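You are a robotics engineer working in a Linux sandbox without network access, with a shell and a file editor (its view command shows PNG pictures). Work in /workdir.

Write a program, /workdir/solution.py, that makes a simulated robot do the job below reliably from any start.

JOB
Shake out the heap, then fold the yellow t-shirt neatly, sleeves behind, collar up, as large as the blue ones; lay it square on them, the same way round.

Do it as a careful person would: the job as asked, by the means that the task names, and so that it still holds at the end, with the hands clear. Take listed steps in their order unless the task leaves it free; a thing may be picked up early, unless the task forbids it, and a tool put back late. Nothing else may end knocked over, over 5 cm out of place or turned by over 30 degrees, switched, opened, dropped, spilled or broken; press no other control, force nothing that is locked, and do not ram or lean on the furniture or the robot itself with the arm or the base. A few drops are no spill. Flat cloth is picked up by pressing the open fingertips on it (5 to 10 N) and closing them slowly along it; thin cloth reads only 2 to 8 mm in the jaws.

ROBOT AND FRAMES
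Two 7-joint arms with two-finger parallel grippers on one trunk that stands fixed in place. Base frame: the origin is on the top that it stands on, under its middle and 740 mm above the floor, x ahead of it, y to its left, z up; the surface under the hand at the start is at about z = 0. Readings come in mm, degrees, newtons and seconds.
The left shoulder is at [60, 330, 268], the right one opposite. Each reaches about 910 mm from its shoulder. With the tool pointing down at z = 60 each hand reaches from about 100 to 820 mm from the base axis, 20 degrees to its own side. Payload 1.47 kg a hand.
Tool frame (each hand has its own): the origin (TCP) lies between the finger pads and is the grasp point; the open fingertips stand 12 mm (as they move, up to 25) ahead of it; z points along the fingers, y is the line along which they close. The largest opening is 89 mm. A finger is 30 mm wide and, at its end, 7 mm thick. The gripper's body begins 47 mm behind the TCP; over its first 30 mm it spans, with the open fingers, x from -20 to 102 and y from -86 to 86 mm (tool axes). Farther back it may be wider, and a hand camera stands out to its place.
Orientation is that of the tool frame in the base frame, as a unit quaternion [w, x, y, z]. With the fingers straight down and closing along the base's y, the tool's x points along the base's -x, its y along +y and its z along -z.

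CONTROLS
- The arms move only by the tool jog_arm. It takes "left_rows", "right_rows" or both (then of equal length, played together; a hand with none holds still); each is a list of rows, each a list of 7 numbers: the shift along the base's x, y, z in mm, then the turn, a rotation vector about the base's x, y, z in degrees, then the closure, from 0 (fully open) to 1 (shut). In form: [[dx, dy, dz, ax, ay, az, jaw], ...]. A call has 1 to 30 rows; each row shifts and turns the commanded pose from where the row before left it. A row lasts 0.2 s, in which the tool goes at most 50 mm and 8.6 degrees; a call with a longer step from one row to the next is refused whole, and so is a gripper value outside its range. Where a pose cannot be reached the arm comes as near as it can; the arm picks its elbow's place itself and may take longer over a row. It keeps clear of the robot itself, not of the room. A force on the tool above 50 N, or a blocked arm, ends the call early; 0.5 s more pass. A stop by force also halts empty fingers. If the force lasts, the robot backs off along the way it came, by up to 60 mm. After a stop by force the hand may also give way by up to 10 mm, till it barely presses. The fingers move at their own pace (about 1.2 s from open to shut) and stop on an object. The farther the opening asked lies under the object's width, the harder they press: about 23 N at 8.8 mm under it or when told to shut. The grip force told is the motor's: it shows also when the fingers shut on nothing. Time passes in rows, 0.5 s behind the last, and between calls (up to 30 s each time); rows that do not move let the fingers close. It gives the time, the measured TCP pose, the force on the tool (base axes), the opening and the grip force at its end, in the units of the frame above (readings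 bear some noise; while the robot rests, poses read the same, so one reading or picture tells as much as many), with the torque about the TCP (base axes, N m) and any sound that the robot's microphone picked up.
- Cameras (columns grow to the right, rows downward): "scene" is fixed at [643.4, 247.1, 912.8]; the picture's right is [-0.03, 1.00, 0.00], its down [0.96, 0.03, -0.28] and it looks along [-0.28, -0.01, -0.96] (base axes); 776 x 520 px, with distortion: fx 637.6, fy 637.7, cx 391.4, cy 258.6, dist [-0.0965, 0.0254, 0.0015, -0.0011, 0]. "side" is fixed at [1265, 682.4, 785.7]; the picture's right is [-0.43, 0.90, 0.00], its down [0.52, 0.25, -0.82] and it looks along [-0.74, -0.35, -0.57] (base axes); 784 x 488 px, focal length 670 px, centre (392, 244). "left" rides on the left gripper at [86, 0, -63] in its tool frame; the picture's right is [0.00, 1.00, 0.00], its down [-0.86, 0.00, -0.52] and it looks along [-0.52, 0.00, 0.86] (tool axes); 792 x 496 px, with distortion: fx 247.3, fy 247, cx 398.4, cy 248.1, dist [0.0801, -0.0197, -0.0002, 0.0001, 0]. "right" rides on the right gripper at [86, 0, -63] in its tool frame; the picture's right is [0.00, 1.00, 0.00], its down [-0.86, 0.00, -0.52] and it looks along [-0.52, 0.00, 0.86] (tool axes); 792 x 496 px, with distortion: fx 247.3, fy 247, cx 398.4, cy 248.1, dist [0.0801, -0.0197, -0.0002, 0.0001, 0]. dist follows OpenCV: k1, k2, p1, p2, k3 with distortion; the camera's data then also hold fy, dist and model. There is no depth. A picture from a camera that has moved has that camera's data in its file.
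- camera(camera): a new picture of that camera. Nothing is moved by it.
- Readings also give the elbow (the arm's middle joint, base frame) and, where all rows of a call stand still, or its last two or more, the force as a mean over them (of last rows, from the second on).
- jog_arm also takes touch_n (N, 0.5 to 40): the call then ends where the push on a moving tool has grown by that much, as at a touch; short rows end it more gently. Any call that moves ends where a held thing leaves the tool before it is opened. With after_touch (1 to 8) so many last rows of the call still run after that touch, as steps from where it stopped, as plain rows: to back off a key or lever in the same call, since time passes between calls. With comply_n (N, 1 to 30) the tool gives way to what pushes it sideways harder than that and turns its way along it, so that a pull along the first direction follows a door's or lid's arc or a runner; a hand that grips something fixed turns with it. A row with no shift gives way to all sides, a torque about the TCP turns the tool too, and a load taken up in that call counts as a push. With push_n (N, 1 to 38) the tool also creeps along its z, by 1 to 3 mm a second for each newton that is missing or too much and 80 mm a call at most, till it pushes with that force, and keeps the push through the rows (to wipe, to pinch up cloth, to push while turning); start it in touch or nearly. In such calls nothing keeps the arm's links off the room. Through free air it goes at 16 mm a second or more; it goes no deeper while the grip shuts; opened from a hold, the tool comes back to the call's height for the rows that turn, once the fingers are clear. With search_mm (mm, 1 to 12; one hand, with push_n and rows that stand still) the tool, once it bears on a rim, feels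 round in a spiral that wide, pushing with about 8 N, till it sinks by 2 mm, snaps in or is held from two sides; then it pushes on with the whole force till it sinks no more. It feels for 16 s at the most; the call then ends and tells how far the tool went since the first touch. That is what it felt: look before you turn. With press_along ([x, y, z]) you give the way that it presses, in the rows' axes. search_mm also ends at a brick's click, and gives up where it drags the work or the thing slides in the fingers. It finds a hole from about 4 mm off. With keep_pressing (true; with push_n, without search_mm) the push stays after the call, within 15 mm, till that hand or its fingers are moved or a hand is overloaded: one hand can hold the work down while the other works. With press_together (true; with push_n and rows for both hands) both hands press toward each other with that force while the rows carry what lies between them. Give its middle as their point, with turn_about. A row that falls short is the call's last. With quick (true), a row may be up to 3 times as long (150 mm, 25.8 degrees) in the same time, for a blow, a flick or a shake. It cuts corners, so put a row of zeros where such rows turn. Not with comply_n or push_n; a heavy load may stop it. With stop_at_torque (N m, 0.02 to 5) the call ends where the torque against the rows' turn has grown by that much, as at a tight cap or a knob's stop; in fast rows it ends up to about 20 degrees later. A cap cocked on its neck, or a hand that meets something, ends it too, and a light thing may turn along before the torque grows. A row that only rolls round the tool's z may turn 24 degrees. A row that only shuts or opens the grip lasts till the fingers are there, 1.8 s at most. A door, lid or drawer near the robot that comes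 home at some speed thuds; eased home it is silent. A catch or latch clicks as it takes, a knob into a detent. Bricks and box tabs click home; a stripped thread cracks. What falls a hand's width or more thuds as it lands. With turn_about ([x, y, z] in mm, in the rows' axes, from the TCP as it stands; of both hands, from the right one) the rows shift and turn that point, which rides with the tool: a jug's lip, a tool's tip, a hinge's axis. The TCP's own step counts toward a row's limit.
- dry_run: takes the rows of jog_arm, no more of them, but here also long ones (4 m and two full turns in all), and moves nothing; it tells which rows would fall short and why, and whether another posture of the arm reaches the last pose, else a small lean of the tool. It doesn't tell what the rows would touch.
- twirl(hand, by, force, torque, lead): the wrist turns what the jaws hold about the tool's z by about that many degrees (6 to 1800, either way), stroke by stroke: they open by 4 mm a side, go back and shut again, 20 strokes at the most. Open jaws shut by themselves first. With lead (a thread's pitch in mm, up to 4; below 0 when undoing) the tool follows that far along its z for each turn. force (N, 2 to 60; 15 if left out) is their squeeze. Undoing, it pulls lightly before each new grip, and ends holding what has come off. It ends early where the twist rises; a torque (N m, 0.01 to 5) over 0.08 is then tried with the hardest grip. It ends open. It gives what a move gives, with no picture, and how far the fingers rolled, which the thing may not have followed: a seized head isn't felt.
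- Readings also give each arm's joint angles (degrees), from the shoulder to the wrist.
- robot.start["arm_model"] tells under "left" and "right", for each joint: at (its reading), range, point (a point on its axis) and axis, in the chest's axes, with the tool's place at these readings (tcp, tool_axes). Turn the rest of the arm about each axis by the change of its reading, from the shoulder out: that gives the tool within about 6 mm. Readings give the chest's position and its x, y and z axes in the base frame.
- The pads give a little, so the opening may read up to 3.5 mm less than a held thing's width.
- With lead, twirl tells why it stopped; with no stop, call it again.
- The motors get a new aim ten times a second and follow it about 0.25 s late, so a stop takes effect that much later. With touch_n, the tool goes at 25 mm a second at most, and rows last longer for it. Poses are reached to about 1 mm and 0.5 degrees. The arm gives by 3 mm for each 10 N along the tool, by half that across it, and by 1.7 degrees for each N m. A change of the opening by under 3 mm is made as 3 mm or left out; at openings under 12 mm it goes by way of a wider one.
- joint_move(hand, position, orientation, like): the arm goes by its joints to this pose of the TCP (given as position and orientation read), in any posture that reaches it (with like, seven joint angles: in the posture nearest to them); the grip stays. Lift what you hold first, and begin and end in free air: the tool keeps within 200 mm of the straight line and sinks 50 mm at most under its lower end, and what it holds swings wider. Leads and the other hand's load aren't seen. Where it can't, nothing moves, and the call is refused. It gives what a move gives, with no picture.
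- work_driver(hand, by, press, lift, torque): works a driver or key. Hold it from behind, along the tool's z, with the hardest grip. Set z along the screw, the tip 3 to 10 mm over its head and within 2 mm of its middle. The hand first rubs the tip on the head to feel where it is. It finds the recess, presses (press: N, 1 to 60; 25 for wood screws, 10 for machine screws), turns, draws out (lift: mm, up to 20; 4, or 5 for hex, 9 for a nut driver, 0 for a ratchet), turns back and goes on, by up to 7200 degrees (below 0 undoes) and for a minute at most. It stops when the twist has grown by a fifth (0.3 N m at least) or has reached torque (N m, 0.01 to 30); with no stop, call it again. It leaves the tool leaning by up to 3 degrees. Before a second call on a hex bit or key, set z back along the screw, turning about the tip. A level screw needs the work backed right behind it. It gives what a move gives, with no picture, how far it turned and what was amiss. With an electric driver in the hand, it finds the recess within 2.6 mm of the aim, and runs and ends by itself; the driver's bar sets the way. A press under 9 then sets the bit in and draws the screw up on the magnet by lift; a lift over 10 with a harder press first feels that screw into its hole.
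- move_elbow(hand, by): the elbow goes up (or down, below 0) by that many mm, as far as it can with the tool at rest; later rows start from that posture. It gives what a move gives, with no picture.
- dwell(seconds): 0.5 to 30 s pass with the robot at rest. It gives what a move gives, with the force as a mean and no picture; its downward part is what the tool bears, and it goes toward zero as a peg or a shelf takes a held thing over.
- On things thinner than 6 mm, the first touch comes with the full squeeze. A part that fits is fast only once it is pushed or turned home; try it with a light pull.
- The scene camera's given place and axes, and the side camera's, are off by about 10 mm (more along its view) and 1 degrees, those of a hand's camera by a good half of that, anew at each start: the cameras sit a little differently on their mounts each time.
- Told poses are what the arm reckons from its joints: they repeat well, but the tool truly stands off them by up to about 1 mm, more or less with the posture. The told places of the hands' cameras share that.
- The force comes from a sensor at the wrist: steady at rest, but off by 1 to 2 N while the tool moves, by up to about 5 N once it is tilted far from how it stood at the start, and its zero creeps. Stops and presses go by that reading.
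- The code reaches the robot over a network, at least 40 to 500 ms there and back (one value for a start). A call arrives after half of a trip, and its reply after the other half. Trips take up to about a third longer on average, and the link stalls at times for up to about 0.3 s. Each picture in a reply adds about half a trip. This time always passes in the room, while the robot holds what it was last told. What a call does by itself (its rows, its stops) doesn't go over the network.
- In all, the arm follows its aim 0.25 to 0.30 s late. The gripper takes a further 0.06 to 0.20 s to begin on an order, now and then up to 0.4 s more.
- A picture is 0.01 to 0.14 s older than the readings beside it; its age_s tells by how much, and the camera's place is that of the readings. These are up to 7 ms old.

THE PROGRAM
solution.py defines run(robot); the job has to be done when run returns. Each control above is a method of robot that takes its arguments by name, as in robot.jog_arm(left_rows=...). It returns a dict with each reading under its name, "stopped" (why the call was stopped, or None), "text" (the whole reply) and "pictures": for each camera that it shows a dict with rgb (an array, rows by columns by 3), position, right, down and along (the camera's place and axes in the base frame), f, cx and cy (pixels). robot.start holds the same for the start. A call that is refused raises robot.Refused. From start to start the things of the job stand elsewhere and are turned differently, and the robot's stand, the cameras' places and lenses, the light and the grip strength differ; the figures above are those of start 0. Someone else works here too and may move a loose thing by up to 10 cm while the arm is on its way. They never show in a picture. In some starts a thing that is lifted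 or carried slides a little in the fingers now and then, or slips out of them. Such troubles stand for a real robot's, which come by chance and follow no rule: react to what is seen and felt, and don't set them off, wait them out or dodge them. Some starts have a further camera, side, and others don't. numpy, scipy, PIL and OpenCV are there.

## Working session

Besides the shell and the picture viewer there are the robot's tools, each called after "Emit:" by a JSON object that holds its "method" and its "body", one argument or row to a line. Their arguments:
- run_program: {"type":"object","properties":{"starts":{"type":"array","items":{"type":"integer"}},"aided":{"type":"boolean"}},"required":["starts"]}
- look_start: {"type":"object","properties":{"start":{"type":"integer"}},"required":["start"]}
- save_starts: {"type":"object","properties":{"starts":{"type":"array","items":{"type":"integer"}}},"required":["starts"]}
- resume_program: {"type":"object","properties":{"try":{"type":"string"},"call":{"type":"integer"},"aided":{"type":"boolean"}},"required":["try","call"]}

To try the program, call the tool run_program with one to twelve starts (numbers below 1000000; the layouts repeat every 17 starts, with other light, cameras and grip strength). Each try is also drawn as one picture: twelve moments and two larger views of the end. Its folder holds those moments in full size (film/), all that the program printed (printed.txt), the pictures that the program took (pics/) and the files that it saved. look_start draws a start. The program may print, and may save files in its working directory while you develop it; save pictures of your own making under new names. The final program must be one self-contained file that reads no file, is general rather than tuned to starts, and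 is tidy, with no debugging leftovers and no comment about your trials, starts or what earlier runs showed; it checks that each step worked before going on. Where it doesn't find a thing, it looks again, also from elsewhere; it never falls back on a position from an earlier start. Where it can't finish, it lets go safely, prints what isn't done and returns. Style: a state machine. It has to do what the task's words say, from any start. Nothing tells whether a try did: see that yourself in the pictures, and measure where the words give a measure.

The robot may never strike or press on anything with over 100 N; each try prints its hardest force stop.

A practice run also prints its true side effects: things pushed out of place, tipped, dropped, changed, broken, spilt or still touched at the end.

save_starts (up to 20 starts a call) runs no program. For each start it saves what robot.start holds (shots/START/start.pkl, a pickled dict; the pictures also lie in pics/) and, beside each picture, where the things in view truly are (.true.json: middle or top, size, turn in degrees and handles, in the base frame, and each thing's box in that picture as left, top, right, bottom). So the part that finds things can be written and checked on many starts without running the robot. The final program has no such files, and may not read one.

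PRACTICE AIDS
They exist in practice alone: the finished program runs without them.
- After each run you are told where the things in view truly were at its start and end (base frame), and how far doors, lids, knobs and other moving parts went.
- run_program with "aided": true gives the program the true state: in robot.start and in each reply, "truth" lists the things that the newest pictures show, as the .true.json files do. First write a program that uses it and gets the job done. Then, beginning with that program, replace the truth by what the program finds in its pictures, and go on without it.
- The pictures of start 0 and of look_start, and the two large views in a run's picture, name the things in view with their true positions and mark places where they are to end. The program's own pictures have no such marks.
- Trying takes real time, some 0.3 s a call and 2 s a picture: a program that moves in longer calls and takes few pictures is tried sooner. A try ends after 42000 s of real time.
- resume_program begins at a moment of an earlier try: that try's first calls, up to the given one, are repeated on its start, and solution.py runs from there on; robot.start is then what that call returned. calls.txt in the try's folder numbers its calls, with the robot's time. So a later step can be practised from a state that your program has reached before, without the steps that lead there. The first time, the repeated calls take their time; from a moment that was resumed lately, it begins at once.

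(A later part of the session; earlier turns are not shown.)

```bash
cd /workdir; cat > /tmp/e.py <<'E'
import sys; sys.path.insert(0,'/workdir/dev')
from ed import edit
edit('src/a_geom.py',('import itertools\n','import base64\nimport itertools\n'),
('''class NoWay(Trouble):
    """The arms cannot do a step where the shirt lies."""
''','''class NoWay(Trouble):
    """The arms cannot do a step where the shirt lies."""


class Unfinished(Exception):
    """The job cannot be finished."""
'''))
edit('src/c_body.py',
('''        """Go to the poses at a speed in mm/s, the jaws going evenly to an opening."""
''','''        """Go to the poses at a speed in mm/s, the jaws going evenly to an opening, or each to its own."""
'''),
('''            goal = self.opening[hand] if opening is None else opening
''','''            goal = self.opening[hand] if opening is None else each(opening, hand)
'''),
('''        shifts = shift if isinstance(shift, dict) else dict.fromkeys(self.poses, shift)
        return self.to({hand: (p + shifts[hand], frame) for hand, (p, frame) in self.poses.items()}, speed, opening, least)
''','''        return self.to({hand: (place + each(shift, hand), frame) for hand, (place, frame) in self.poses.items()},
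                       speed, opening, least)

    def along(self, courses, keys, speed):
        for key in keys:
            self.to(poses(courses, key), speed)
        return self
'''),
('''class Body:
''','''def each(value, hand):
    return value[hand] if isinstance(value, dict) else value


def poses(courses, index):
    return {hand: course.pose(index) for hand, course in courses.items()}


class Body:
'''))
edit('src/d_sight.py',
('''def fit_pattern(outline, points, guesses):
    """The frame near one of the guesses in which the pattern's points lie best on the outline, and its misfit."""
    def depths(pose):
        return outline.inside(Frame([pose[0], pose[1], 0], pose[2] / 3).at(points))

    fits = []
    for guess in guesses:
        pose = np.r_[guess.origin[:2], 3 * guess.angle]
        for scale in (25, 6):
''','''def fit_pattern(outline, points, guesses):
    """The frame near one of the guesses in which the points lie best on the outline."""
    def depths(pose):
        return np.r_[outline.inside(Frame([pose[0], pose[1], 0], pose[2] / 3).at(points)), 0.3 * (pose - first)]

    fits = []
    for guess in guesses:
        pose = first = np.r_[guess.origin[:2], 3 * guess.angle]
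        for scale in (40, 7):
'''),
('''    cost, pose = min(fits, key=lambda fit: fit[0])
    return Frame([pose[0], pose[1], 0], pose[2] / 3), cost / len(points)
''','''    pose = min(fits, key=lambda fit: fit[0])[1]
    return Frame([pose[0], pose[1], 0], pose[2] / 3)
'''))
s=open('/workdir/src/e_moves.py').read()
s=s[:s.index('\n\ndef poses(courses, index):')]
open('/workdir/src/e_moves.py','w').write(s)
edit('src/e_moves.py',
('''        _, posture, eye, seen = found[first]
        others = self.body.arms[first].spheres(posture[None])[0]
        second = self.lookout(other(first), points, ones + 5 * ~seen, others, (eye, points))[1]
        self.travel({other(first): second, first: posture})
        return [self.view(camera) for camera in (first, other(first), "scene")]
''','''        _, posture, eye, seen = found[first]
        others = self.body.arms[first].spheres(posture[None])[0]
        second = self.lookout(other(first), points, ones + 5 * ~seen, others, (eye, points))[1]
        return self.views_from({other(first): second, first: posture})

    def views_from(self, stance):
        """The views with the arms in these postures; that of the arm named last comes first."""
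        self.travel(stance)
        self.stance = stance
        return [self.view(camera) for camera in (*reversed(stance), "scene")]
'''),
('''        self.posts = [(np.zeros(3), 46.0)] + [(base, 52.0) for base in self.bases.values()]
''','''        self.posts = [(np.zeros(3), 46.0)] + [(base, 52.0) for base in self.bases.values()]
        self.stance = None      # the postures of the last look
'''),
('''        q, miss = arm.postures(places, frames, self.rng.normal(0, 0.3, count))
        centres = arm.spheres(q)
''','''        q, miss = arm.postures(places, frames, self.rng.normal(0, 0.3, count))
        if watcher is not None:
            # The second arm may as well stay where it is, or step aside, if it cannot see more.
            q[:40], miss[:40] = self.resting(hand, 40)
            places[:40], frames[:40] = arm.pose(q[:40])
            eyes = places + frames @ CAMERA_PLACE
        centres = arm.spheres(q)
'''),
('''    def aside(self, hand, postures, carrying=True):
        """A posture for an idle hand, clear of the other arm in these postures and of what hangs from it; or None."""
        arm, now = self.body.arms[hand], self.body.posture(hand)
        around = self.rng.uniform(-150, 150, 250)
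        places = arm.base + heading(around) * self.rng.uniform(220, 500, (250, 1)) + UP * self.rng.uniform(170, 310, (250, 1))
        q, miss = arm.postures(places, tool_down(around + self.rng.uniform(-60, 60, 250)), self.rng.normal(0, 0.3, 250))
        q, miss = np.r_[now[None], q], np.r_[0, miss]
''','''    def resting(self, hand, count):
        """Postures in which an empty hand may wait, its present one first, and their misses."""
        arm, rng = self.body.arms[hand], self.rng
        around = rng.uniform(-150, 150, count)
        places = arm.base + heading(around) * rng.uniform(220, 500, (count, 1)) + UP * rng.uniform(180, 310, (count, 1))
        q, miss = arm.postures(places, tool_down(around + rng.uniform(-60, 60, count)), rng.normal(0, 0.3, count))
        q[0], miss[0] = self.body.posture(hand), 0
        return q, miss

    def aside(self, hand, postures, carrying=True):
        """A posture for an idle hand, clear of the other arm in these postures and of what hangs from it; or None."""
        arm, now = self.body.arms[hand], self.body.posture(hand)
        q, miss = self.resting(hand, 250)
'''),
('''        down, opening = poses(courses, 1), max(grip.opening for grip in grips.values())
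        near = {hand: (place + 35 * UP, frame) for hand, (place, frame) in down.items()}
        Rows(self.body, courses).to(near, 150, opening, 4).to(down, 90).play()
        inward = {hand: frame[:, 1] * (frame[:, 1] @ (grips[hand].held - place)) * 0.85 for hand, (place, frame) in down.items()}
        (Rows(self.body, courses).rest(2).by(inward, opening=0.0, least=5)
         .play(push_n=PINCH_FORCE, press_along=[0, 0, -1]))
        self.check_hold(courses)
''','''        down, openings = poses(courses, 1), {hand: grip.opening for hand, grip in grips.items()}
        near = {hand: (place + 42 * UP, frame) for hand, (place, frame) in down.items()}
        Rows(self.body, courses).to(near, 150, openings, 4).by(-34 * UP, 90).play()
        inward = {hand: frame[:, 1] * (frame[:, 1] @ (grips[hand].held - place)) * 0.8 for hand, (place, frame) in down.items()}
        (Rows(self.body, courses).rest(3).by(inward, opening=7.0, least=5).by(0 * UP, opening=0.0)
         .play(push_n=PINCH_FORCE, press_along=[0, 0, -1]))
        self.check_hold(courses)

    def stretch(self, span):
        """Move the hands apart till the cloth between them is taut, or up to a span. Gives the span to keep."""
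        rows = Rows(self.body, HANDS)
        across = rows.poses["left"][0] - rows.poses["right"][0]
        half = unit(across) * (span - norm(across)) / 2
        if span > norm(across) + 8:
            rows.by({"left": half, "right": -half}, 50).play(touch_n=TAUT)
        self.check_hold(HANDS)
        return norm(self.body.pose("left")[0] - self.body.pose("right")[0]) - 8
'''),
('''PINCH_FORCE = 7.0
''','''PINCH_FORCE, TAUT = 7.0, 3.5
'''))
edit('src/f_plans.py',
('''    held = np.array(edges, float) - [INSET, 0]
''','''    held = np.array(edges, float)
    held[:, 0] -= np.clip(held[:, 0] - line - 2, 24, INSET)
'''),
('''    def layings(self, hands, hold, liking):
        """Ways to lay out the hanging cloth by drawing it along, the best first: cost, spot and the hands' paths.
        Liking gives more cost for each spot, by the side (1, -1) of it at which the left hand ends."""
        handler, frames = self.handler, self.frames
''','''    def layings(self, grips, hold, liking):
        """Ways to lay out the hanging cloth by drawing it along, the best first: cost, spot and the hands' paths.
        Liking gives more cost for each spot, by the side (1, -1) of it at which the left hand ends."""
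        handler, frames, hands = self.handler, self.frames, list(grips)
'''),
('''                paths = {}
                for hand in hands:
''','''                paths, whole = {}, {}
                for hand in hands:
'''),
('''                if len(hands) == 2:
                    cost = handler.pair_cost(paths["left"], paths["right"])
                else:
                    cost = handler.reach[hands[0]].path_cost(paths[hands[0]])
''','''                    top = paths[hand][:, :1]
                    rise = np.array([[0.1, 0.1, 0.3], [0.55, 0.55, 0.8]]) * (top - grips[hand].held) + grips[hand].held
                    whole[hand] = np.concatenate([rise, paths[hand]], 1)
                if len(hands) == 2:
                    cost = handler.pair_cost(whole["left"], whole["right"])
                else:
                    cost = handler.reach[hands[0]].path_cost(whole[hands[0]])
'''),
('''            if all(norm(path - earlier).max() > 70 for earlier in tried):
''','''            if len(chosen) < 5 and all(norm(path - earlier).max() > 70 for earlier in tried):
'''))
E
python /tmp/e.py
cat > src/g_eyes.py <<'E'


# ---------------------------------------------------------------- finding the things

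PILE_HEIGHT = 41.0
ROUNDING = np.array([5.0, 11.0])    # its rounded edges make the pile look so much smaller than it is
COLLAR_CONTRAST = 0.06


def ring(centre, radius):
    """Points on a disc."""
    return at_height(centre, 0) + heading(137.5 * np.arange(60)) * radius * np.sqrt(np.linspace(0, 1, 60))[:, None]


class Eyes:
    """Finds the shirt and the pile, and looks again from elsewhere where they do not show in full."""

    def __init__(self, handler):
        self.handler, self.room = handler, handler.room
        self.first_sight = None     # the pile and its outline as they were found, and the postures that they were seen from

    def search(self, colour, least, name):
        """Look over the table, part by part, till a patch of this colour shows. Gives points on it."""
        room = self.room
        middle = (room.end - TABLE_LENGTH / 2) * room.axes[0] + (room.wall - TABLE_DEPTH / 2) * room.axes[1]
        views, looks = [self.handler.view(camera) for camera in ("scene", *HANDS)], 0
        for _ in range(10):
            chart = Chart(middle, 840, views, room, 20, step=4)
            outline = chart.outline(colour, least)
            if outline:
                return outline.points
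            cells, unseen = chart.cells[::12, ::12], chart.source[::12, ::12] < 0
            on_table = room.on_table(cells) > 20
            near = norm(cells[on_table][:, None] - cells[on_table]) < 280
            part = near[(near @ ((unseen[on_table] + 0.1) * 0.1 ** looks)).argmax()]
            looks = looks + part
            views = self.handler.survey(cells[on_table][part])[:2] + views[:7]
        raise Unfinished(f"{name} cannot be found")

    def hidden_rim(self, chart, outline):
        beyond = outline.rim - 12 * outline.inward
        return beyond[chart.hidden(beyond) & (self.handler.free(beyond, 500) > 0)]

    def shirt(self, points, height, views=None):
        """The shirt's outline and the views that show it. It is looked for at the points first, or in these views."""
        earlier = []
        for attempt in range(5):
            views = views or self.handler.survey(points)
            chart = Chart(points.mean(0), 540, views[:2] + earlier + views[2:], self.room, height)
            outline = chart.outline(yellowness, 6000)
            if outline is None:
                points, views = self.search(yellowness, 5000, "the yellow shirt"), None
                continue
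            hidden, astray = self.hidden_rim(chart, outline), norm(outline.centre - at_height(points.mean(0), 0)) > 140
            if attempt >= 2 or not (astray or len(hidden) > 4):
                return outline, views[:2] + earlier
            points = np.r_[outline.points[::len(outline.points) // 60], hidden[::len(hidden) // 25 + 1]]
            earlier, views = views[:2] + earlier, None
        raise Trouble("the yellow shirt does not show from near")

    def pile_chart(self, views, centre):
        return Chart(centre, 330, views, self.room, PILE_HEIGHT - 4, draped=False)

    def find_pile(self):
        """Measure the pile. The dark band of its neckline tells which way round it lies."""
        centre, sights = self.search(blueness, 12000, "the pile of blue shirts").mean(0), []
        for _ in range(6):
            views = self.handler.survey(ring(centre, 190))
            chart = self.pile_chart(views, centre)
            outline = chart.outline(blueness, 12000)
            if outline is None:
                centre = self.search(blueness, 12000, "the pile of blue shirts").mean(0)
                continue
            box = outline.box(views[0].position, PILE_HEIGHT)
            facings = [box.facing(box.angle + turn) for turn in (0, 90, 180, 270)]
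            contrasts = np.array([find_collar(views, pile, (0, pile.size[1] / 2), PILE_HEIGHT)[0] for pile in facings])
            doubt = (max(0.04 - np.diff(np.sort(contrasts))[-1], 0) * 100
                     + (chart.at(chart.source, outline.rim - 12 * outline.inward) != 0).mean() * 10
                     + max(0.92 - outline.area / box.size.prod(), 0) * 20 + norm(outline.centre - centre) / 150)
            sights.append((doubt, facings[contrasts.argmax()], outline, self.handler.stance))
            centre = outline.centre
            if doubt < 0.2 + 0.3 * len(sights):
                break
        if not sights:
            raise Trouble("the pile does not show from near")
        self.first_sight = min(sights, key=lambda sight: sight[0])[1:]
        self.room.pile = self.first_sight[0]

    def follow_pile(self):
        """Look at the pile again from where it was first seen; it has moved as its bare edges have. Gives the views."""
        (first, outline, stance), pile = self.first_sight, self.room.pile
        views = self.handler.views_from(stance)
        chart = self.pile_chart(views[:1], pile.origin)
        blue = ndi.binary_opening(chart.merged(blueness) > 0) & chart.near_table
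        covered = (chart.merged(yellowness) > 0) | (chart.source < 0)
        both = ndi.binary_fill_holes(ndi.binary_closing(blue | covered, iterations=3))
        bare = chart.cells[blue & ~ndi.binary_erosion(both) & ~ndi.binary_dilation(covered, iterations=3)][::4]
        if len(bare) > 10:
            fit = fit_pattern(outline, pile.local(bare), [first])
            self.room.pile = Box(pile.at(fit.local(first.origin)), pile.angle + first.angle - fit.angle, pile.size, pile.height)
        return views

    def check_unmoved(self, hands, outline, height):
        """Make sure from above the grips that the cloth still lies as it was seen."""
        for hand in hands:
            chart = Chart(self.handler.body.pose(hand)[0], 130, [self.handler.view(hand)], self.room, height)
            depth = outline.inside(chart.cells)
            telling = (chart.source >= 0) & (np.abs(depth) > 20)
            if (telling & ((chart.merged(yellowness) > 0) != (depth > 0))).sum() * chart.step ** 2 > 1500:
                raise Trouble("the shirt has been moved")


# ---------------------------------------------------------------- judging how the shirt lies

class Spread:
    """How well the shirt is spread out, by its outline. Its face is 1 with the back up, -1 with the front up
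    and 0 where that cannot be told."""

    def __init__(self, outline, views, slack):
        self.frame, self.open, self.flat, self.face = None, False, False, 0
        if outline.area < 120000:
            return
        points = pattern()
        guesses = [Frame(outline.centre - 0.52 * LENGTH * heading(angle), angle) for angle in range(0, 360, 30)]
        self.frame = frame = fit_pattern(outline, points, guesses)
        depths, (out, up) = outline.inside(frame.at(points)), np.abs(points).T
        trunk = (out < 120) | ((up > 55) & (up < 245))
        self.open = np.percentile(np.abs(depths[trunk]), 85) < 25
        seen = frame.local(outline.rim)
        self.flaws = [np.abs(depths[trunk]).max() / 20,
                      max(-seen[:, 1].min(), seen[:, 1].max() - LENGTH) / 18,
                      (SLEEVE_TIP[0] - min(seen[:, 0].max(), -seen[:, 0].min())) / 55,
                      -depths[up < 60].min() / 45,
                      (170000 - outline.area) / 18000]
        self.flat = max(self.flaws) < slack
        if self.open:
            self.contrast = find_collar(views, frame, (0, LENGTH), 5)[0]
            self.face = -1 if self.contrast > COLLAR_CONTRAST else 1


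def side_profile(outline, frame, side):
    """Places up the shirt, and how far out its edge lies at each."""
    ups = np.arange(14, 432, 8.0)
    return ups, np.array([outline.extent(frame.at((0, up)), side * frame.side) for up in ups])


def packet_flaws(outline, views, packet, size, height):
    """What keeps the folded shirt from being neat; each is over 1 where it will not do."""
    contrast, shift = find_collar(views, packet, (0, packet.size[1] / 2), height, 30)
    return {"size": np.abs(packet.size - size).max() / 19,
            "sticking out": packet.outside(outline.rim).max() / 14,
            "corners": -outline.inside(packet.corners()).min() / 40,
            "collar": max(COLLAR_CONTRAST / 2 / max(contrast, 1e-3), abs(shift[0]) / 27)}
E
cat > src/h_holds.py <<'E'


# ---------------------------------------------------------------- choosing where to take up the crumpled shirt

PICK_OPENING, PICK_INSET = 42.0, 24.0
ANOTHER_PICK = 12.0     # the cost of having to take the shirt up once more


class Hold:
    """A way to hold the shirt up: how near it brings it to lying flat, how far apart the hands get at most,
    how far and how wide the cloth hangs, and where on the laid cloth it is likely to be taken next."""

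    def __init__(self, worth, span, hang, width, next_grips):
        self.worth, self.span, self.hang, self.width, self.next_grips = worth, span, hang, width, next_grips


# By the parts in the hands: hem corners (H), sleeve tips (S), shoulders (A).
HOLDS = {"HH": Hold(1.0, 322, 450, 340, [(150, 40), (-150, 40)]),
         "AA": Hold(0.62, 320, 410, 400, [(150, 400), (-150, 400)]),
         "SS": Hold(0.55, 480, 380, 400, [(120, 370), (-120, 370)]),
         "AS": Hold(0.55, 400, 400, 400, [(140, 390), (-140, 390)]),
         "HS": Hold(0.5, 480, 380, 440, [(170, 60), (100, 340)]),
         "AH": Hold(0.42, 470, 380, 440, [(170, 60), (100, 340)])}
ONE_HAND = Hold(0.25, 0, 530, 220, [(0, 40), (0, 480)])
ANYWHERE = 0.1          # the worth of a hold at any other part


def landmarks(outline):
    """For each point of the rim, how likely a hem corner, a sleeve tip and a shoulder lies just inside it.
    A small network that was taught on simulated crumpled shirts passes what each point sees along the rim."""
    weights = iter(np.sinh(np.frombuffer(base64.b85decode("".join(WEIGHTS.split())), np.int8) / 24) / 20)

    def take(rows, columns=40):
        return np.fromiter(weights, float, rows * columns).reshape(rows, columns)

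    def layer(values, columns=40):
        return values @ take(values.shape[1], columns) + take(1, columns)

    state = np.maximum(layer(outline.features()), 0)
    for stride in (1, 3, 9, 20, 2, 6):
        taps = [np.roll(state, -stride * step, 0) for step in range(-2, 3)] + [state.mean(0)]
        state = state + np.maximum(layer(sum(tap * gain for tap, gain in zip(taps, take(6)))), 0)
    return dict(zip("HSA", 1 / (1 + np.exp(-layer(state, 3).T))))


def choices(handler, outline, spread):
    """Holds that are worth trying, the most promising first: worth, hold and grips."""
    room, middles = handler.room, outline.rim + PICK_INSET * outline.inward
    step = room.pile.outside(middles)
    usable = (handler.free(middles, 500) > 25) & ((step > 30) | (step < -25)) & (outline.inside(middles) > 8)
    usable &= np.minimum(*(handler.reach[hand].cost(middles) for hand in HANDS)) < 25

    def grip(held, outward):
        return Grip(at_height(held, room.ground(held) + 8), outward, PICK_OPENING, 30)

    peaks = []
    for part, chances in landmarks(outline).items():
        chances = (chances + norm(outline.rim - outline.centre) / 1e4) * usable * handler.rng.uniform(0.9, 1, len(chances))
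        for _ in range(3):
            best = chances.argmax()
            if chances[best]:
                held = middles[best] + PICK_OPENING / 2 * outline.inward[best]
                peaks.append((part, min(chances[best], 1), grip(held, -outline.inward[best])))
            chances = chances * (norm(middles - middles[best]) > 70)
    found = [(ANYWHERE + (ONE_HAND.worth - ANYWHERE) * chance, ONE_HAND, [taken]) for _, chance, taken in peaks]
    for (part, a, first), (partner, b, second) in itertools.combinations(peaks, 2):
        hold = HOLDS["".join(sorted(part + partner))]
        if 170 < norm(first.middle - second.middle) < hold.span + 40:
            found.append((hold.worth * a * b + 1.8 * ANYWHERE * (a + b - 2 * a * b), hold, [first, second]))
    if spread.open:
        corners = np.array([(HEM[0] - 20, PICK_OPENING + 4), (20 - HEM[0], PICK_OPENING + 4)])
        grips = [grip(held, -spread.frame.up) for held in spread.frame.at(corners)]
        if all(outline.inside(taken.middle) > 10 and handler.free(taken.middle) > 20 for taken in grips):
            found.append((1.05, HOLDS["HH"], grips))
    return sorted(found, key=lambda choice: -choice[0])


def liking(spots, spread, worth, hold, grips):
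    """How good each spot is for laying the shirt out from this hold, by the side at which the left hand ends."""
    holding = np.minimum(spots.holding(hold.next_grips), 40)
    if hold is not HOLDS["HH"]:
        return lambda side: 0.7 * holding.min(0) + 0.1 * holding.max(0)
    if not spread.face:
        sure = min(worth, 1)
        return lambda side: sure * spots.folding + (1 - sure) * holding.min(0)
    # The same face comes up again if the left hand ends on the side that it took.
    needed = spread.face * np.sign(spread.frame.local(grips["left"].held)[0] - spread.frame.local(grips["right"].held)[0])
    later = {side: ANOTHER_PICK + spots.folding[holding[int(side != needed)] < 25].min(initial=80) * 0 for side in (1, -1)}
    return lambda side: np.minimum(spots.folding + 100 * (side != needed),
                                   1.5 * ANOTHER_PICK + holding[int(side > 0)])
E
cat /tmp/t1.log; python -c "
import pickle;d=pickle.load(open('/tmp/realmasks.pkl','rb'));print(len(d),type(d[0]),[type(x) for x in d[0]] if not isinstance(d[0],dict) else d[0].keys())"
```

```text
params 14486 3502
2081 3596 (1.5812, [0.9200000166893005, 0.9070000052452087, 0.8539999723434448])
4118 3679 (1.5888, [0.9049999713897705, 0.9139999747276306, 0.8569999933242798])
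28 <class 'tuple'> [<class 'str'>, <class 'int'>, <class 'dict'>, <class 'numpy.ndarray'>, <class 'numpy.ndarray'>]
```

```bash
cd /workdir; cat > /tmp/e.py <<'E'
import sys; sys.path.insert(0,'/workdir/dev')
from ed import edit
edit('src/h_holds.py',
('''    later = {side: ANOTHER_PICK + spots.folding[holding[int(side != needed)] < 25].min(initial=80) * 0 for side in (1, -1)}
    return lambda side: np.minimum(spots.folding + 100 * (side != needed),
                                   1.5 * ANOTHER_PICK + holding[int(side > 0)])
''','''    # Where that side is hard, the shirt is first laid where the hands can swap corners.
    later = ANOTHER_PICK + spots.last_lay[-needed]
    return lambda side: np.minimum(spots.folding + 100 * (side != needed), later + holding[int(side > 0)])
'''),
('''class Hold:
    """A way to hold the shirt up: how near it brings it to lying flat, how far apart the hands get at most,
    how far and how wide the cloth hangs, and where on the laid cloth it is likely to be taken next."""

    def __init__(self, worth, span, hang, width, next_grips):
        self.worth, self.span, self.hang, self.width, self.next_grips = worth, span, hang, width, next_grips


# By the parts in the hands: hem corners (H), sleeve tips (S), shoulders (A).
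HOLDS = {"HH": Hold(1.0, 322, 450, 340, [(150, 40), (-150, 40)]),
         "AA": Hold(0.62, 320, 410, 400, [(150, 400), (-150, 400)]),
         "SS": Hold(0.55, 480, 380, 400, [(120, 370), (-120, 370)]),
         "AS": Hold(0.55, 400, 400, 400, [(140, 390), (-140, 390)]),
         "HS": Hold(0.5, 480, 380, 440, [(170, 60), (100, 340)]),
         "AH": Hold(0.42, 470, 380, 440, [(170, 60), (100, 340)])}
ONE_HAND = Hold(0.25, 0, 530, 220, [(0, 40), (0, 480)])
ANYWHERE = 0.1          # the worth of a hold at any other part


''','''ANYWHERE = 0.1          # the worth of a hold at any part that is no corner


'''),
('''costs of having''','') if 0 else ('''once more

''','''once more
'''))
edit('src/f_plans.py',
('''class Spots:
''','''class Hold:
    """A way to hold the shirt up: how near it brings it to lying flat, how far apart the hands get at most,
    how far and how wide the cloth hangs, and where on the laid cloth it is likely to be taken next."""

    def __init__(self, worth, span, hang, width, next_grips):
        self.worth, self.span, self.hang, self.width, self.next_grips = worth, span, hang, width, next_grips


# By the parts in the hands: hem corners (H), sleeve tips (S), shoulders (A).
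HOLDS = {"HH": Hold(1.0, 322, 450, 340, [(150, 40), (-150, 40)]),
         "AA": Hold(0.62, 320, 410, 400, [(150, 400), (-150, 400)]),
         "SS": Hold(0.55, 480, 380, 400, [(120, 370), (-120, 370)]),
         "AS": Hold(0.55, 400, 400, 400, [(140, 390), (-140, 390)]),
         "HS": Hold(0.5, 480, 380, 440, [(170, 60), (100, 340)]),
         "AH": Hold(0.42, 470, 380, 440, [(170, 60), (100, 340)])}
ONE_HAND = Hold(0.25, 0, 530, 220, [(0, 40), (0, 480)])


class Spots:
'''),
('''        self.folding -= self.folding.min()
''','''        self.folding -= self.folding.min()
        self.last_lay = {end: self.layings(dict.fromkeys(HANDS), HOLDS["HH"], lambda side: self.folding + 100 * (side != end))[0][0]
                         for end in (1, -1)}

    def shun(self, frame, cost):
        """Count the spots round this one as harder from now on."""
        apart = norm(self.frames.origin - frame.origin) ** 2 + (4 * wrap(self.frames.angle - frame.angle)) ** 2
        self.folding = self.folding + cost * np.exp(-apart / 60 ** 2)
'''),
('''                    top = paths[hand][:, :1]
                    rise = np.array([[0.1, 0.1, 0.3], [0.55, 0.55, 0.8]]) * (top - grips[hand].held) + grips[hand].held
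''','''                    start = grips[hand].held if grips[hand] else paths[hand][:, -1:]
                    rise = start + np.array([[0.1, 0.1, 0.3], [0.55, 0.55, 0.8]]) * (paths[hand][:, :1] - start)
'''),
('''        length = hold.hang + 40
        footprint = np.stack(np.meshgrid(np.linspace(-0.5, 0.5, 4) * hold.width, np.linspace(0, length - 20, 5)), -1)
''','''        length = hold.hang + 55
        footprint = np.stack(np.meshgrid(np.linspace(-0.5, 0.5, 4) * hold.width, np.linspace(0, length - 35, 5)), -1)
'''),
('''            for lift in (1.0, 0.85, 0.7):
''','''            for lift, low in ((0.92, 0), (0.8, 3.5), (0.68, 14)):
'''),
('''                cost = cost + base[near] + 130 * (1 - lift) ** 2 + 8 * (1 - lift)
''','''                cost = cost + base[near] + low
'''),
('''    def lay_keys(self, grips, paths, ahead):
''','''    def lay_keys(self, grips, spot, paths):
'''),
('''        pair = len(grips) == 2
''','''        pair, ahead = len(grips) == 2, -spot.up
'''))
E
python /tmp/e.py
cat > src/i_job.py <<'E'


# ---------------------------------------------------------------- the job

MOST_HANDLINGS, MOST_STEPS = 36, 130
ON_PILE = 14.0          # how far an edge of the folded shirt may end from the pile's


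class State(Enum):
    FIND_PILE = "finding the pile of blue shirts"
    INSPECT = "seeing how the yellow shirt lies"
    SHAKE_OUT = "shaking the shirt out"
    FOLD_SIDE = "folding a side in"
    CHECK_SIDES = "checking the folded sides"
    FOLD_HALF = "folding the shirt in half"
    CHECK_PACKET = "checking the folded shirt"
    CARRY = "bringing the folded shirt onto the pile"
    DONE = "done"


# Where the job goes on after a trouble; a state that is not named here is tried again.
AFTER_TROUBLE = {State.SHAKE_OUT: State.INSPECT, State.FOLD_SIDE: State.CHECK_SIDES,
                 State.FOLD_HALF: State.CHECK_SIDES, State.CARRY: State.CHECK_PACKET}


class Job:
    """The state machine. Each state's method gives the next state; each handling is followed by a look."""

    def __init__(self, robot):
        self.body = Body(robot)
        views = [View(picture) for camera, picture in robot.start["pictures"].items() if camera != "side"]
        self.room = find_room(views, [arm.base for arm in self.body.arms.values()])
        self.handler = Handler(self.body, self.room)
        self.eyes = Eyes(self.handler)
        self.handlings = 0
        self.size = self.planned_for = self.carrier = self.spots = None
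        self.expected = self.outline = self.views = self.spread = None      # where the shirt should be; what was seen
        self.holds = []                                                     # the holds that it was shaken out by
        self.frame = self.folds = self.side = self.edges = self.refolds = None
        self.packet, self.drags = None, 0

    def run(self):
        state = State.FIND_PILE
        try:
            for _ in range(MOST_STEPS):
                print(state.value)
                if state is State.DONE:
                    return
                try:
                    state = getattr(self, state.name.lower())()
                except NoWay as trouble:
                    print(f"  {trouble}")
                    state = State.INSPECT if state is State.SHAKE_OUT else self.start_over()
                except (Trouble, self.body.robot.Refused) as trouble:
                    print(f"  {trouble}")
                    self.handler.let_go_anywhere()
                    state = AFTER_TROUBLE.get(state, state)
            raise Unfinished("too many steps have failed")
        except Unfinished as reason:
            self.handler.let_go_anywhere()
            print(f"Not done: the yellow shirt does not lie folded on the pile. Stopped while {state.value}: {reason}.")

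    # ---- what the states share

    def plan_ahead(self):
        """Work out the ways to the pile and the spots for folding, anew if the pile has moved."""
        if self.planned_for is None or norm(self.planned_for.corners() - self.room.pile.corners()).max() > 20:
            self.planned_for = self.room.pile
            self.carrier = Carrier(self.handler, self.size)
            self.spots = Spots(self.handler, self.carrier)

    def see(self, height, views=None):
        self.outline, self.views = self.eyes.shirt(self.expected, height, views)
        self.expected = self.outline.points

    def take(self, grips, courses, height=None):
        """Go to the grips and pinch them. With the height of the shirt, make sure first that it has not moved."""
        if self.handlings >= MOST_HANDLINGS:
            raise Unfinished(f"the shirt has been handled {MOST_HANDLINGS} times")
        self.handler.approach(courses)
        if height:
            self.eyes.check_unmoved(courses, self.outline, height)
        self.handlings += 1
        self.handler.pinch(grips, courses)

    def move_cloth(self, grips, courses, height, speed):
        """Pinch, carry the cloth along the courses and let it go."""
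        self.take(grips, courses, height)
        count = len(next(iter(courses.values())).positions)
        Rows(self.body, courses).along(courses, range(2, count - 2), speed).play()
        self.handler.check_hold(courses)
        self.handler.let_go(courses)

    def plan_fold(self, held, targets, outward, openings=FOLD_OPENING):
        lifts = [self.room.ground(points)[:, None] * UP for points in (held, targets)]
        jobs = [(Grip(point, outward, opening), target)
                for point, target, opening in zip(held + lifts[0], targets + lifts[1], np.broadcast_to(openings, len(held)))]
        plan = self.handler.plan_any([option for _, option in self.handler.hands_for(jobs)], fold_keys)
        if plan is None:
            raise NoWay("the arms cannot make the fold where the shirt lies")
        return plan

    def plan_carry(self, packet):
        for cost, goal, options in self.carrier.moves(packet)[:6]:
            plan = cost < 55 and self.handler.plan_any(options, lambda *job: draw_keys(self.room, *job))
            if plan:
                return goal, plan
        raise NoWay("the arms cannot bring the folded shirt to the pile from there")

    def start_over(self):
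        self.spread = Spread(self.outline, self.views, 0)
        return State.SHAKE_OUT

    # ---- the states

    def find_pile(self):
        self.expected = self.eyes.search(yellowness, 5000, "the yellow shirt")
        self.eyes.find_pile()
        self.size = self.room.pile.size + ROUNDING
        return State.INSPECT

    def inspect(self):
        self.see(4)
        if self.room.pile.outside(self.outline.rim).min() < 110 and self.holds:
            self.eyes.follow_pile()
        self.plan_ahead()
        self.spread = Spread(self.outline, self.views, 1 + 0.04 * len(self.holds))
        if not (self.holds and self.spread.flat and self.spread.face > 0):
            return State.SHAKE_OUT
        self.frame, self.folds, self.refolds, self.drags = self.spread.frame, {}, 0, 0
        self.eyes.follow_pile()
        self.plan_ahead()
        try:
            self.rehearse()
        except NoWay:
            self.spots.shun(self.frame, 6)
            raise
        return self.next_fold()

    def rehearse(self):
        """Make sure that the rest of the job can be done where the flat shirt lies."""
        frame = self.frame
        if self.handler.free(frame.at(pattern({1: 125, -1: 125}))).min() < -5:
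            raise NoWay("the shirt does not lie on the bare table")
        for side in (1, -1):
            self.plan_fold(*side_fold(frame, side, self.size[0] / 2), side * frame.side)
        self.plan_fold(*half_fold(frame, self.size[1]), frame.up)
        self.plan_carry(Box(frame.at([0, self.size[1] / 2]), frame.angle + 180, self.size))

    def shake_out(self):
        grips, hold, spot, courses = self.plan_shake()
        self.take(grips, courses)
        self.holds.append(hold)
        self.expected = spot.at(ring(0 * UP, 0.6)[:, :2] * (max(hold.width, 480 * (hold.span > 0)), hold.hang) + (0, hold.hang / 2))
        if len(courses) == 2:
            set_span(courses, 0.97 * norm(grips["left"].middle - grips["right"].middle) - 15)
        Rows(self.body, courses).by(25 * UP, 130).along(courses, [2], 300).along(courses, [3, 4], 420).play()
        self.handler.check_hold(courses)
        if len(courses) == 2:
            set_span(courses, self.handler.stretch(hold.span))
        (Rows(self.body, courses).along(courses, [4.4, 4, 4.4, 4], 600).rest(2)
         .along(courses, [5, 6], 350).along(courses, [7], 300).play())
        self.handler.let_go(courses)
        return State.INSPECT

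    def plan_shake(self):
        """The grips, hold, spot and courses that promise to get the shirt flat soonest."""
        plans, found = [], []
        for worth, hold, grips in choices(self.handler, self.outline, self.spread):
            stale = 0 if self.spread.flat else sum(1 for _ in itertools.takewhile(lambda last: last is hold, self.holds[::-1]))
            for cost, jobs in self.handler.hands_for([(grip, None) for grip in grips]):
                found.append((0.4 * cost - 3 * ANOTHER_PICK * worth * 0.8 ** stale, worth, hold, jobs))
        found.sort(key=lambda way: way[0])
        for first in range(0, min(len(found), 24), 6):
            for cost, worth, hold, jobs in found[first:first + 6]:
                grips = {hand: grip for hand, (grip, _) in jobs.items()}
                layings = self.spots.layings(grips, hold, liking(self.spots, self.spread, worth, hold, grips))
                least = min(self.spots.last_lay.values()) * (hold is HOLDS["HH"])
                plans += [(cost + 0.4 * (lay - least) + rank, grips, hold, spot, paths)
                          for rank, (lay, spot, paths) in enumerate(layings)]
            plans.sort(key=lambda plan: plan[0])
            for _, grips, hold, spot, paths in plans[:14]:
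                courses = self.handler.plan(self.spots.lay_keys(grips, spot, paths))
                if courses:
                    return grips, hold, spot, courses
            del plans[:14]
        raise NoWay("the arms cannot take the shirt up")

    def next_fold(self):
        """Choose the next fold from the outline: a side that sticks out, else the one in half."""
        for side in [*self.folds, *(side for side in (1, -1) if side not in self.folds)]:
            ups, outs = side_profile(self.outline, self.frame, side)
            line = self.folds.get(side, self.size[0] - self.folds.get(-side, self.size[0] / 2))
            edge = np.minimum(np.percentile(outs, 45), line + 20)
            if side in self.folds and np.sort(outs[3:-3])[2] < line - 32:
                return self.start_over()
            if (outs < edge + 16).all():
                self.folds[side] = edge
                continue
            self.refolds += side in self.folds
            if self.refolds > 3:
                return self.start_over()
            solid = ndi.minimum_filter1d(outs, 3)
            spots = [(solid - 0.5 * np.abs(ups - up) - 500 * (np.abs(ups - up) > 105)).argmax() for up in (HEM_GRIP, SLEEVE_GRIP)]
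            spots = [spot for spot in spots if solid[spot] > edge + 14] or [outs.argmax()]
            self.side, self.edges, self.folds[side] = side, np.c_[solid[spots], ups[spots]], line
            return State.FOLD_SIDE
        right, left = self.folds[1], self.folds[-1]
        if abs(right + left - self.size[0]) > 21 or abs(right - left) > 46:
            return self.start_over()
        return State.FOLD_HALF

    def fold_side(self):
        held, targets = side_fold(self.frame, self.side, self.folds[self.side], self.edges)
        openings = self.edges[:, 0] - np.abs(self.frame.local(held)[:, 0]) - FOLD_MARGIN
        self.move_cloth(*self.plan_fold(held, targets, self.side * self.frame.side, openings), 5, 170)
        self.expected = self.frame.at(pattern(self.folds))
        return State.CHECK_SIDES

    def check_sides(self):
        self.see(6)
        moved = Frame(self.outline.centre - 0.52 * LENGTH * self.frame.up, self.frame.angle)
        self.frame = frame = fit_pattern(self.outline, pattern(self.folds), [self.frame, moved])
        ends = frame.at([(out, up) for out in (-54, 0, 54) for up in (0, NAPE[1] + abs(out) / 5)])
        if np.abs(self.outline.inside(ends)).max() > 30:
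            return State.INSPECT
        return self.next_fold()

    def fold_half(self):
        frame = Frame(self.frame.at([(self.folds[1] - self.folds[-1]) / 2, 0]), self.frame.angle)
        hem = 200 - np.median([self.outline.extent(frame.at((out, 200)), -frame.up) for out in np.arange(-80, 81, 20)])
        frame = Frame(frame.at([0, hem]), frame.angle)
        shoulders = [200 + self.outline.extent(frame.at((out, 200)), frame.up) for out in (SHOULDER_GRIP, -SHOULDER_GRIP)]
        self.packet = Box(frame.at([0, self.size[1] / 2]), frame.angle + 180, self.size)
        self.move_cloth(*self.plan_fold(*half_fold(frame, self.size[1], shoulders), frame.up), 8, 200)
        self.expected = ring(self.packet.origin, 190)
        return State.CHECK_PACKET

    def check_packet(self):
        views = self.eyes.follow_pile()
        self.plan_ahead()
        self.see(10, views if norm(self.packet.origin - self.room.pile.origin) < 90 else None)
        if self.outline.area > 1.45 * self.size.prod() and not self.drags:
            return State.CHECK_SIDES
        self.packet = self.outline.box().facing(self.packet.angle)
        height = self.room.ground(self.packet.origin) + PACKET_HEIGHT
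        flaws = packet_flaws(self.outline, self.views, self.packet, self.size, height)
        if max(flaws.values()) > 1 + 0.01 * self.handlings or self.drags > 6:
            print(f"  the folded shirt is not neat: {max(flaws, key=flaws.get)}")
            return self.start_over()
        return State.DONE if self.carrier.misfit(self.packet) < ON_PILE + 1.5 * max(self.drags - 1, 0) else State.CARRY

    def carry(self):
        goal, plan = self.plan_carry(self.packet)
        self.drags += 1
        self.move_cloth(*plan, 10, 130)
        self.packet, self.expected = goal, ring(goal.origin, 190)
        return State.CHECK_PACKET


def set_span(courses, span):
    """Keep the hands no farther apart than this once the cloth is up."""
    middle = sum(course.positions for course in courses.values()) / 2
    for course in courses.values():
        out = course.positions - middle
        course.positions[4:] = (middle + unit(out) * span / 2)[4:]


def run(robot):
    Job(robot).run()
E
cat > dev/build.py <<'E'
"""python dev/build.py NET [hooks file] -> solution.py"""
import sys,glob,pickle,base64,textwrap,numpy as np
sys.path.insert(0,'/workdir/dev')
def weights(name):
    import net; P=list(pickle.load(open(f'/workdir/data/{name}.net','rb')).P); P[-1]=P[-1][:,:3]
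    q=np.clip(np.round(np.arcsinh(np.concatenate([p.ravel() for p in P])*20)*24),-127,127).astype('i1'); s=base64.b85encode(q.tobytes(),pad=True).decode()
    open('/workdir/src/z_weights.py','w').write('\n\n# The weights of the network in landmarks(), a byte each.\nWEIGHTS = """\n'+'\n'.join(s[i:i+120] for i in range(0,len(s),120))+'\n"""\n')
if __name__=='__main__':
    if sys.argv[1]!='-': weights(sys.argv[1])
    s=''.join(open(f).read() for f in sorted(glob.glob('/workdir/src/[a-z]_*.py')))
    for f in sys.argv[2:]: s+='\n\n'+open(f).read()
    open('/workdir/solution.py','w').write(s); print(len(s.splitlines()),'lines')
E
python dev/build.py t1; cat > /tmp/s.py <<'E'
import sys; sys.path.insert(0,'/workdir/dev')
from lib import *
import net as N
d=pickle.load(open('/tmp/realmasks.pkl','rb')); n=pickle.load(open('/workdir/data/t1.net','rb'))
print(d[0][0],d[0][1],d[0][2].keys(),d[0][3].shape,d[0][4].shape)
E
python /tmp/s.py
```

```text
2242 lines
runs/005_start1 0 dict_keys(['name', 'centre', 'corners', 'top_z', 'own_corners', 'lies_open', 'neck']) (3,) (330, 330)
```

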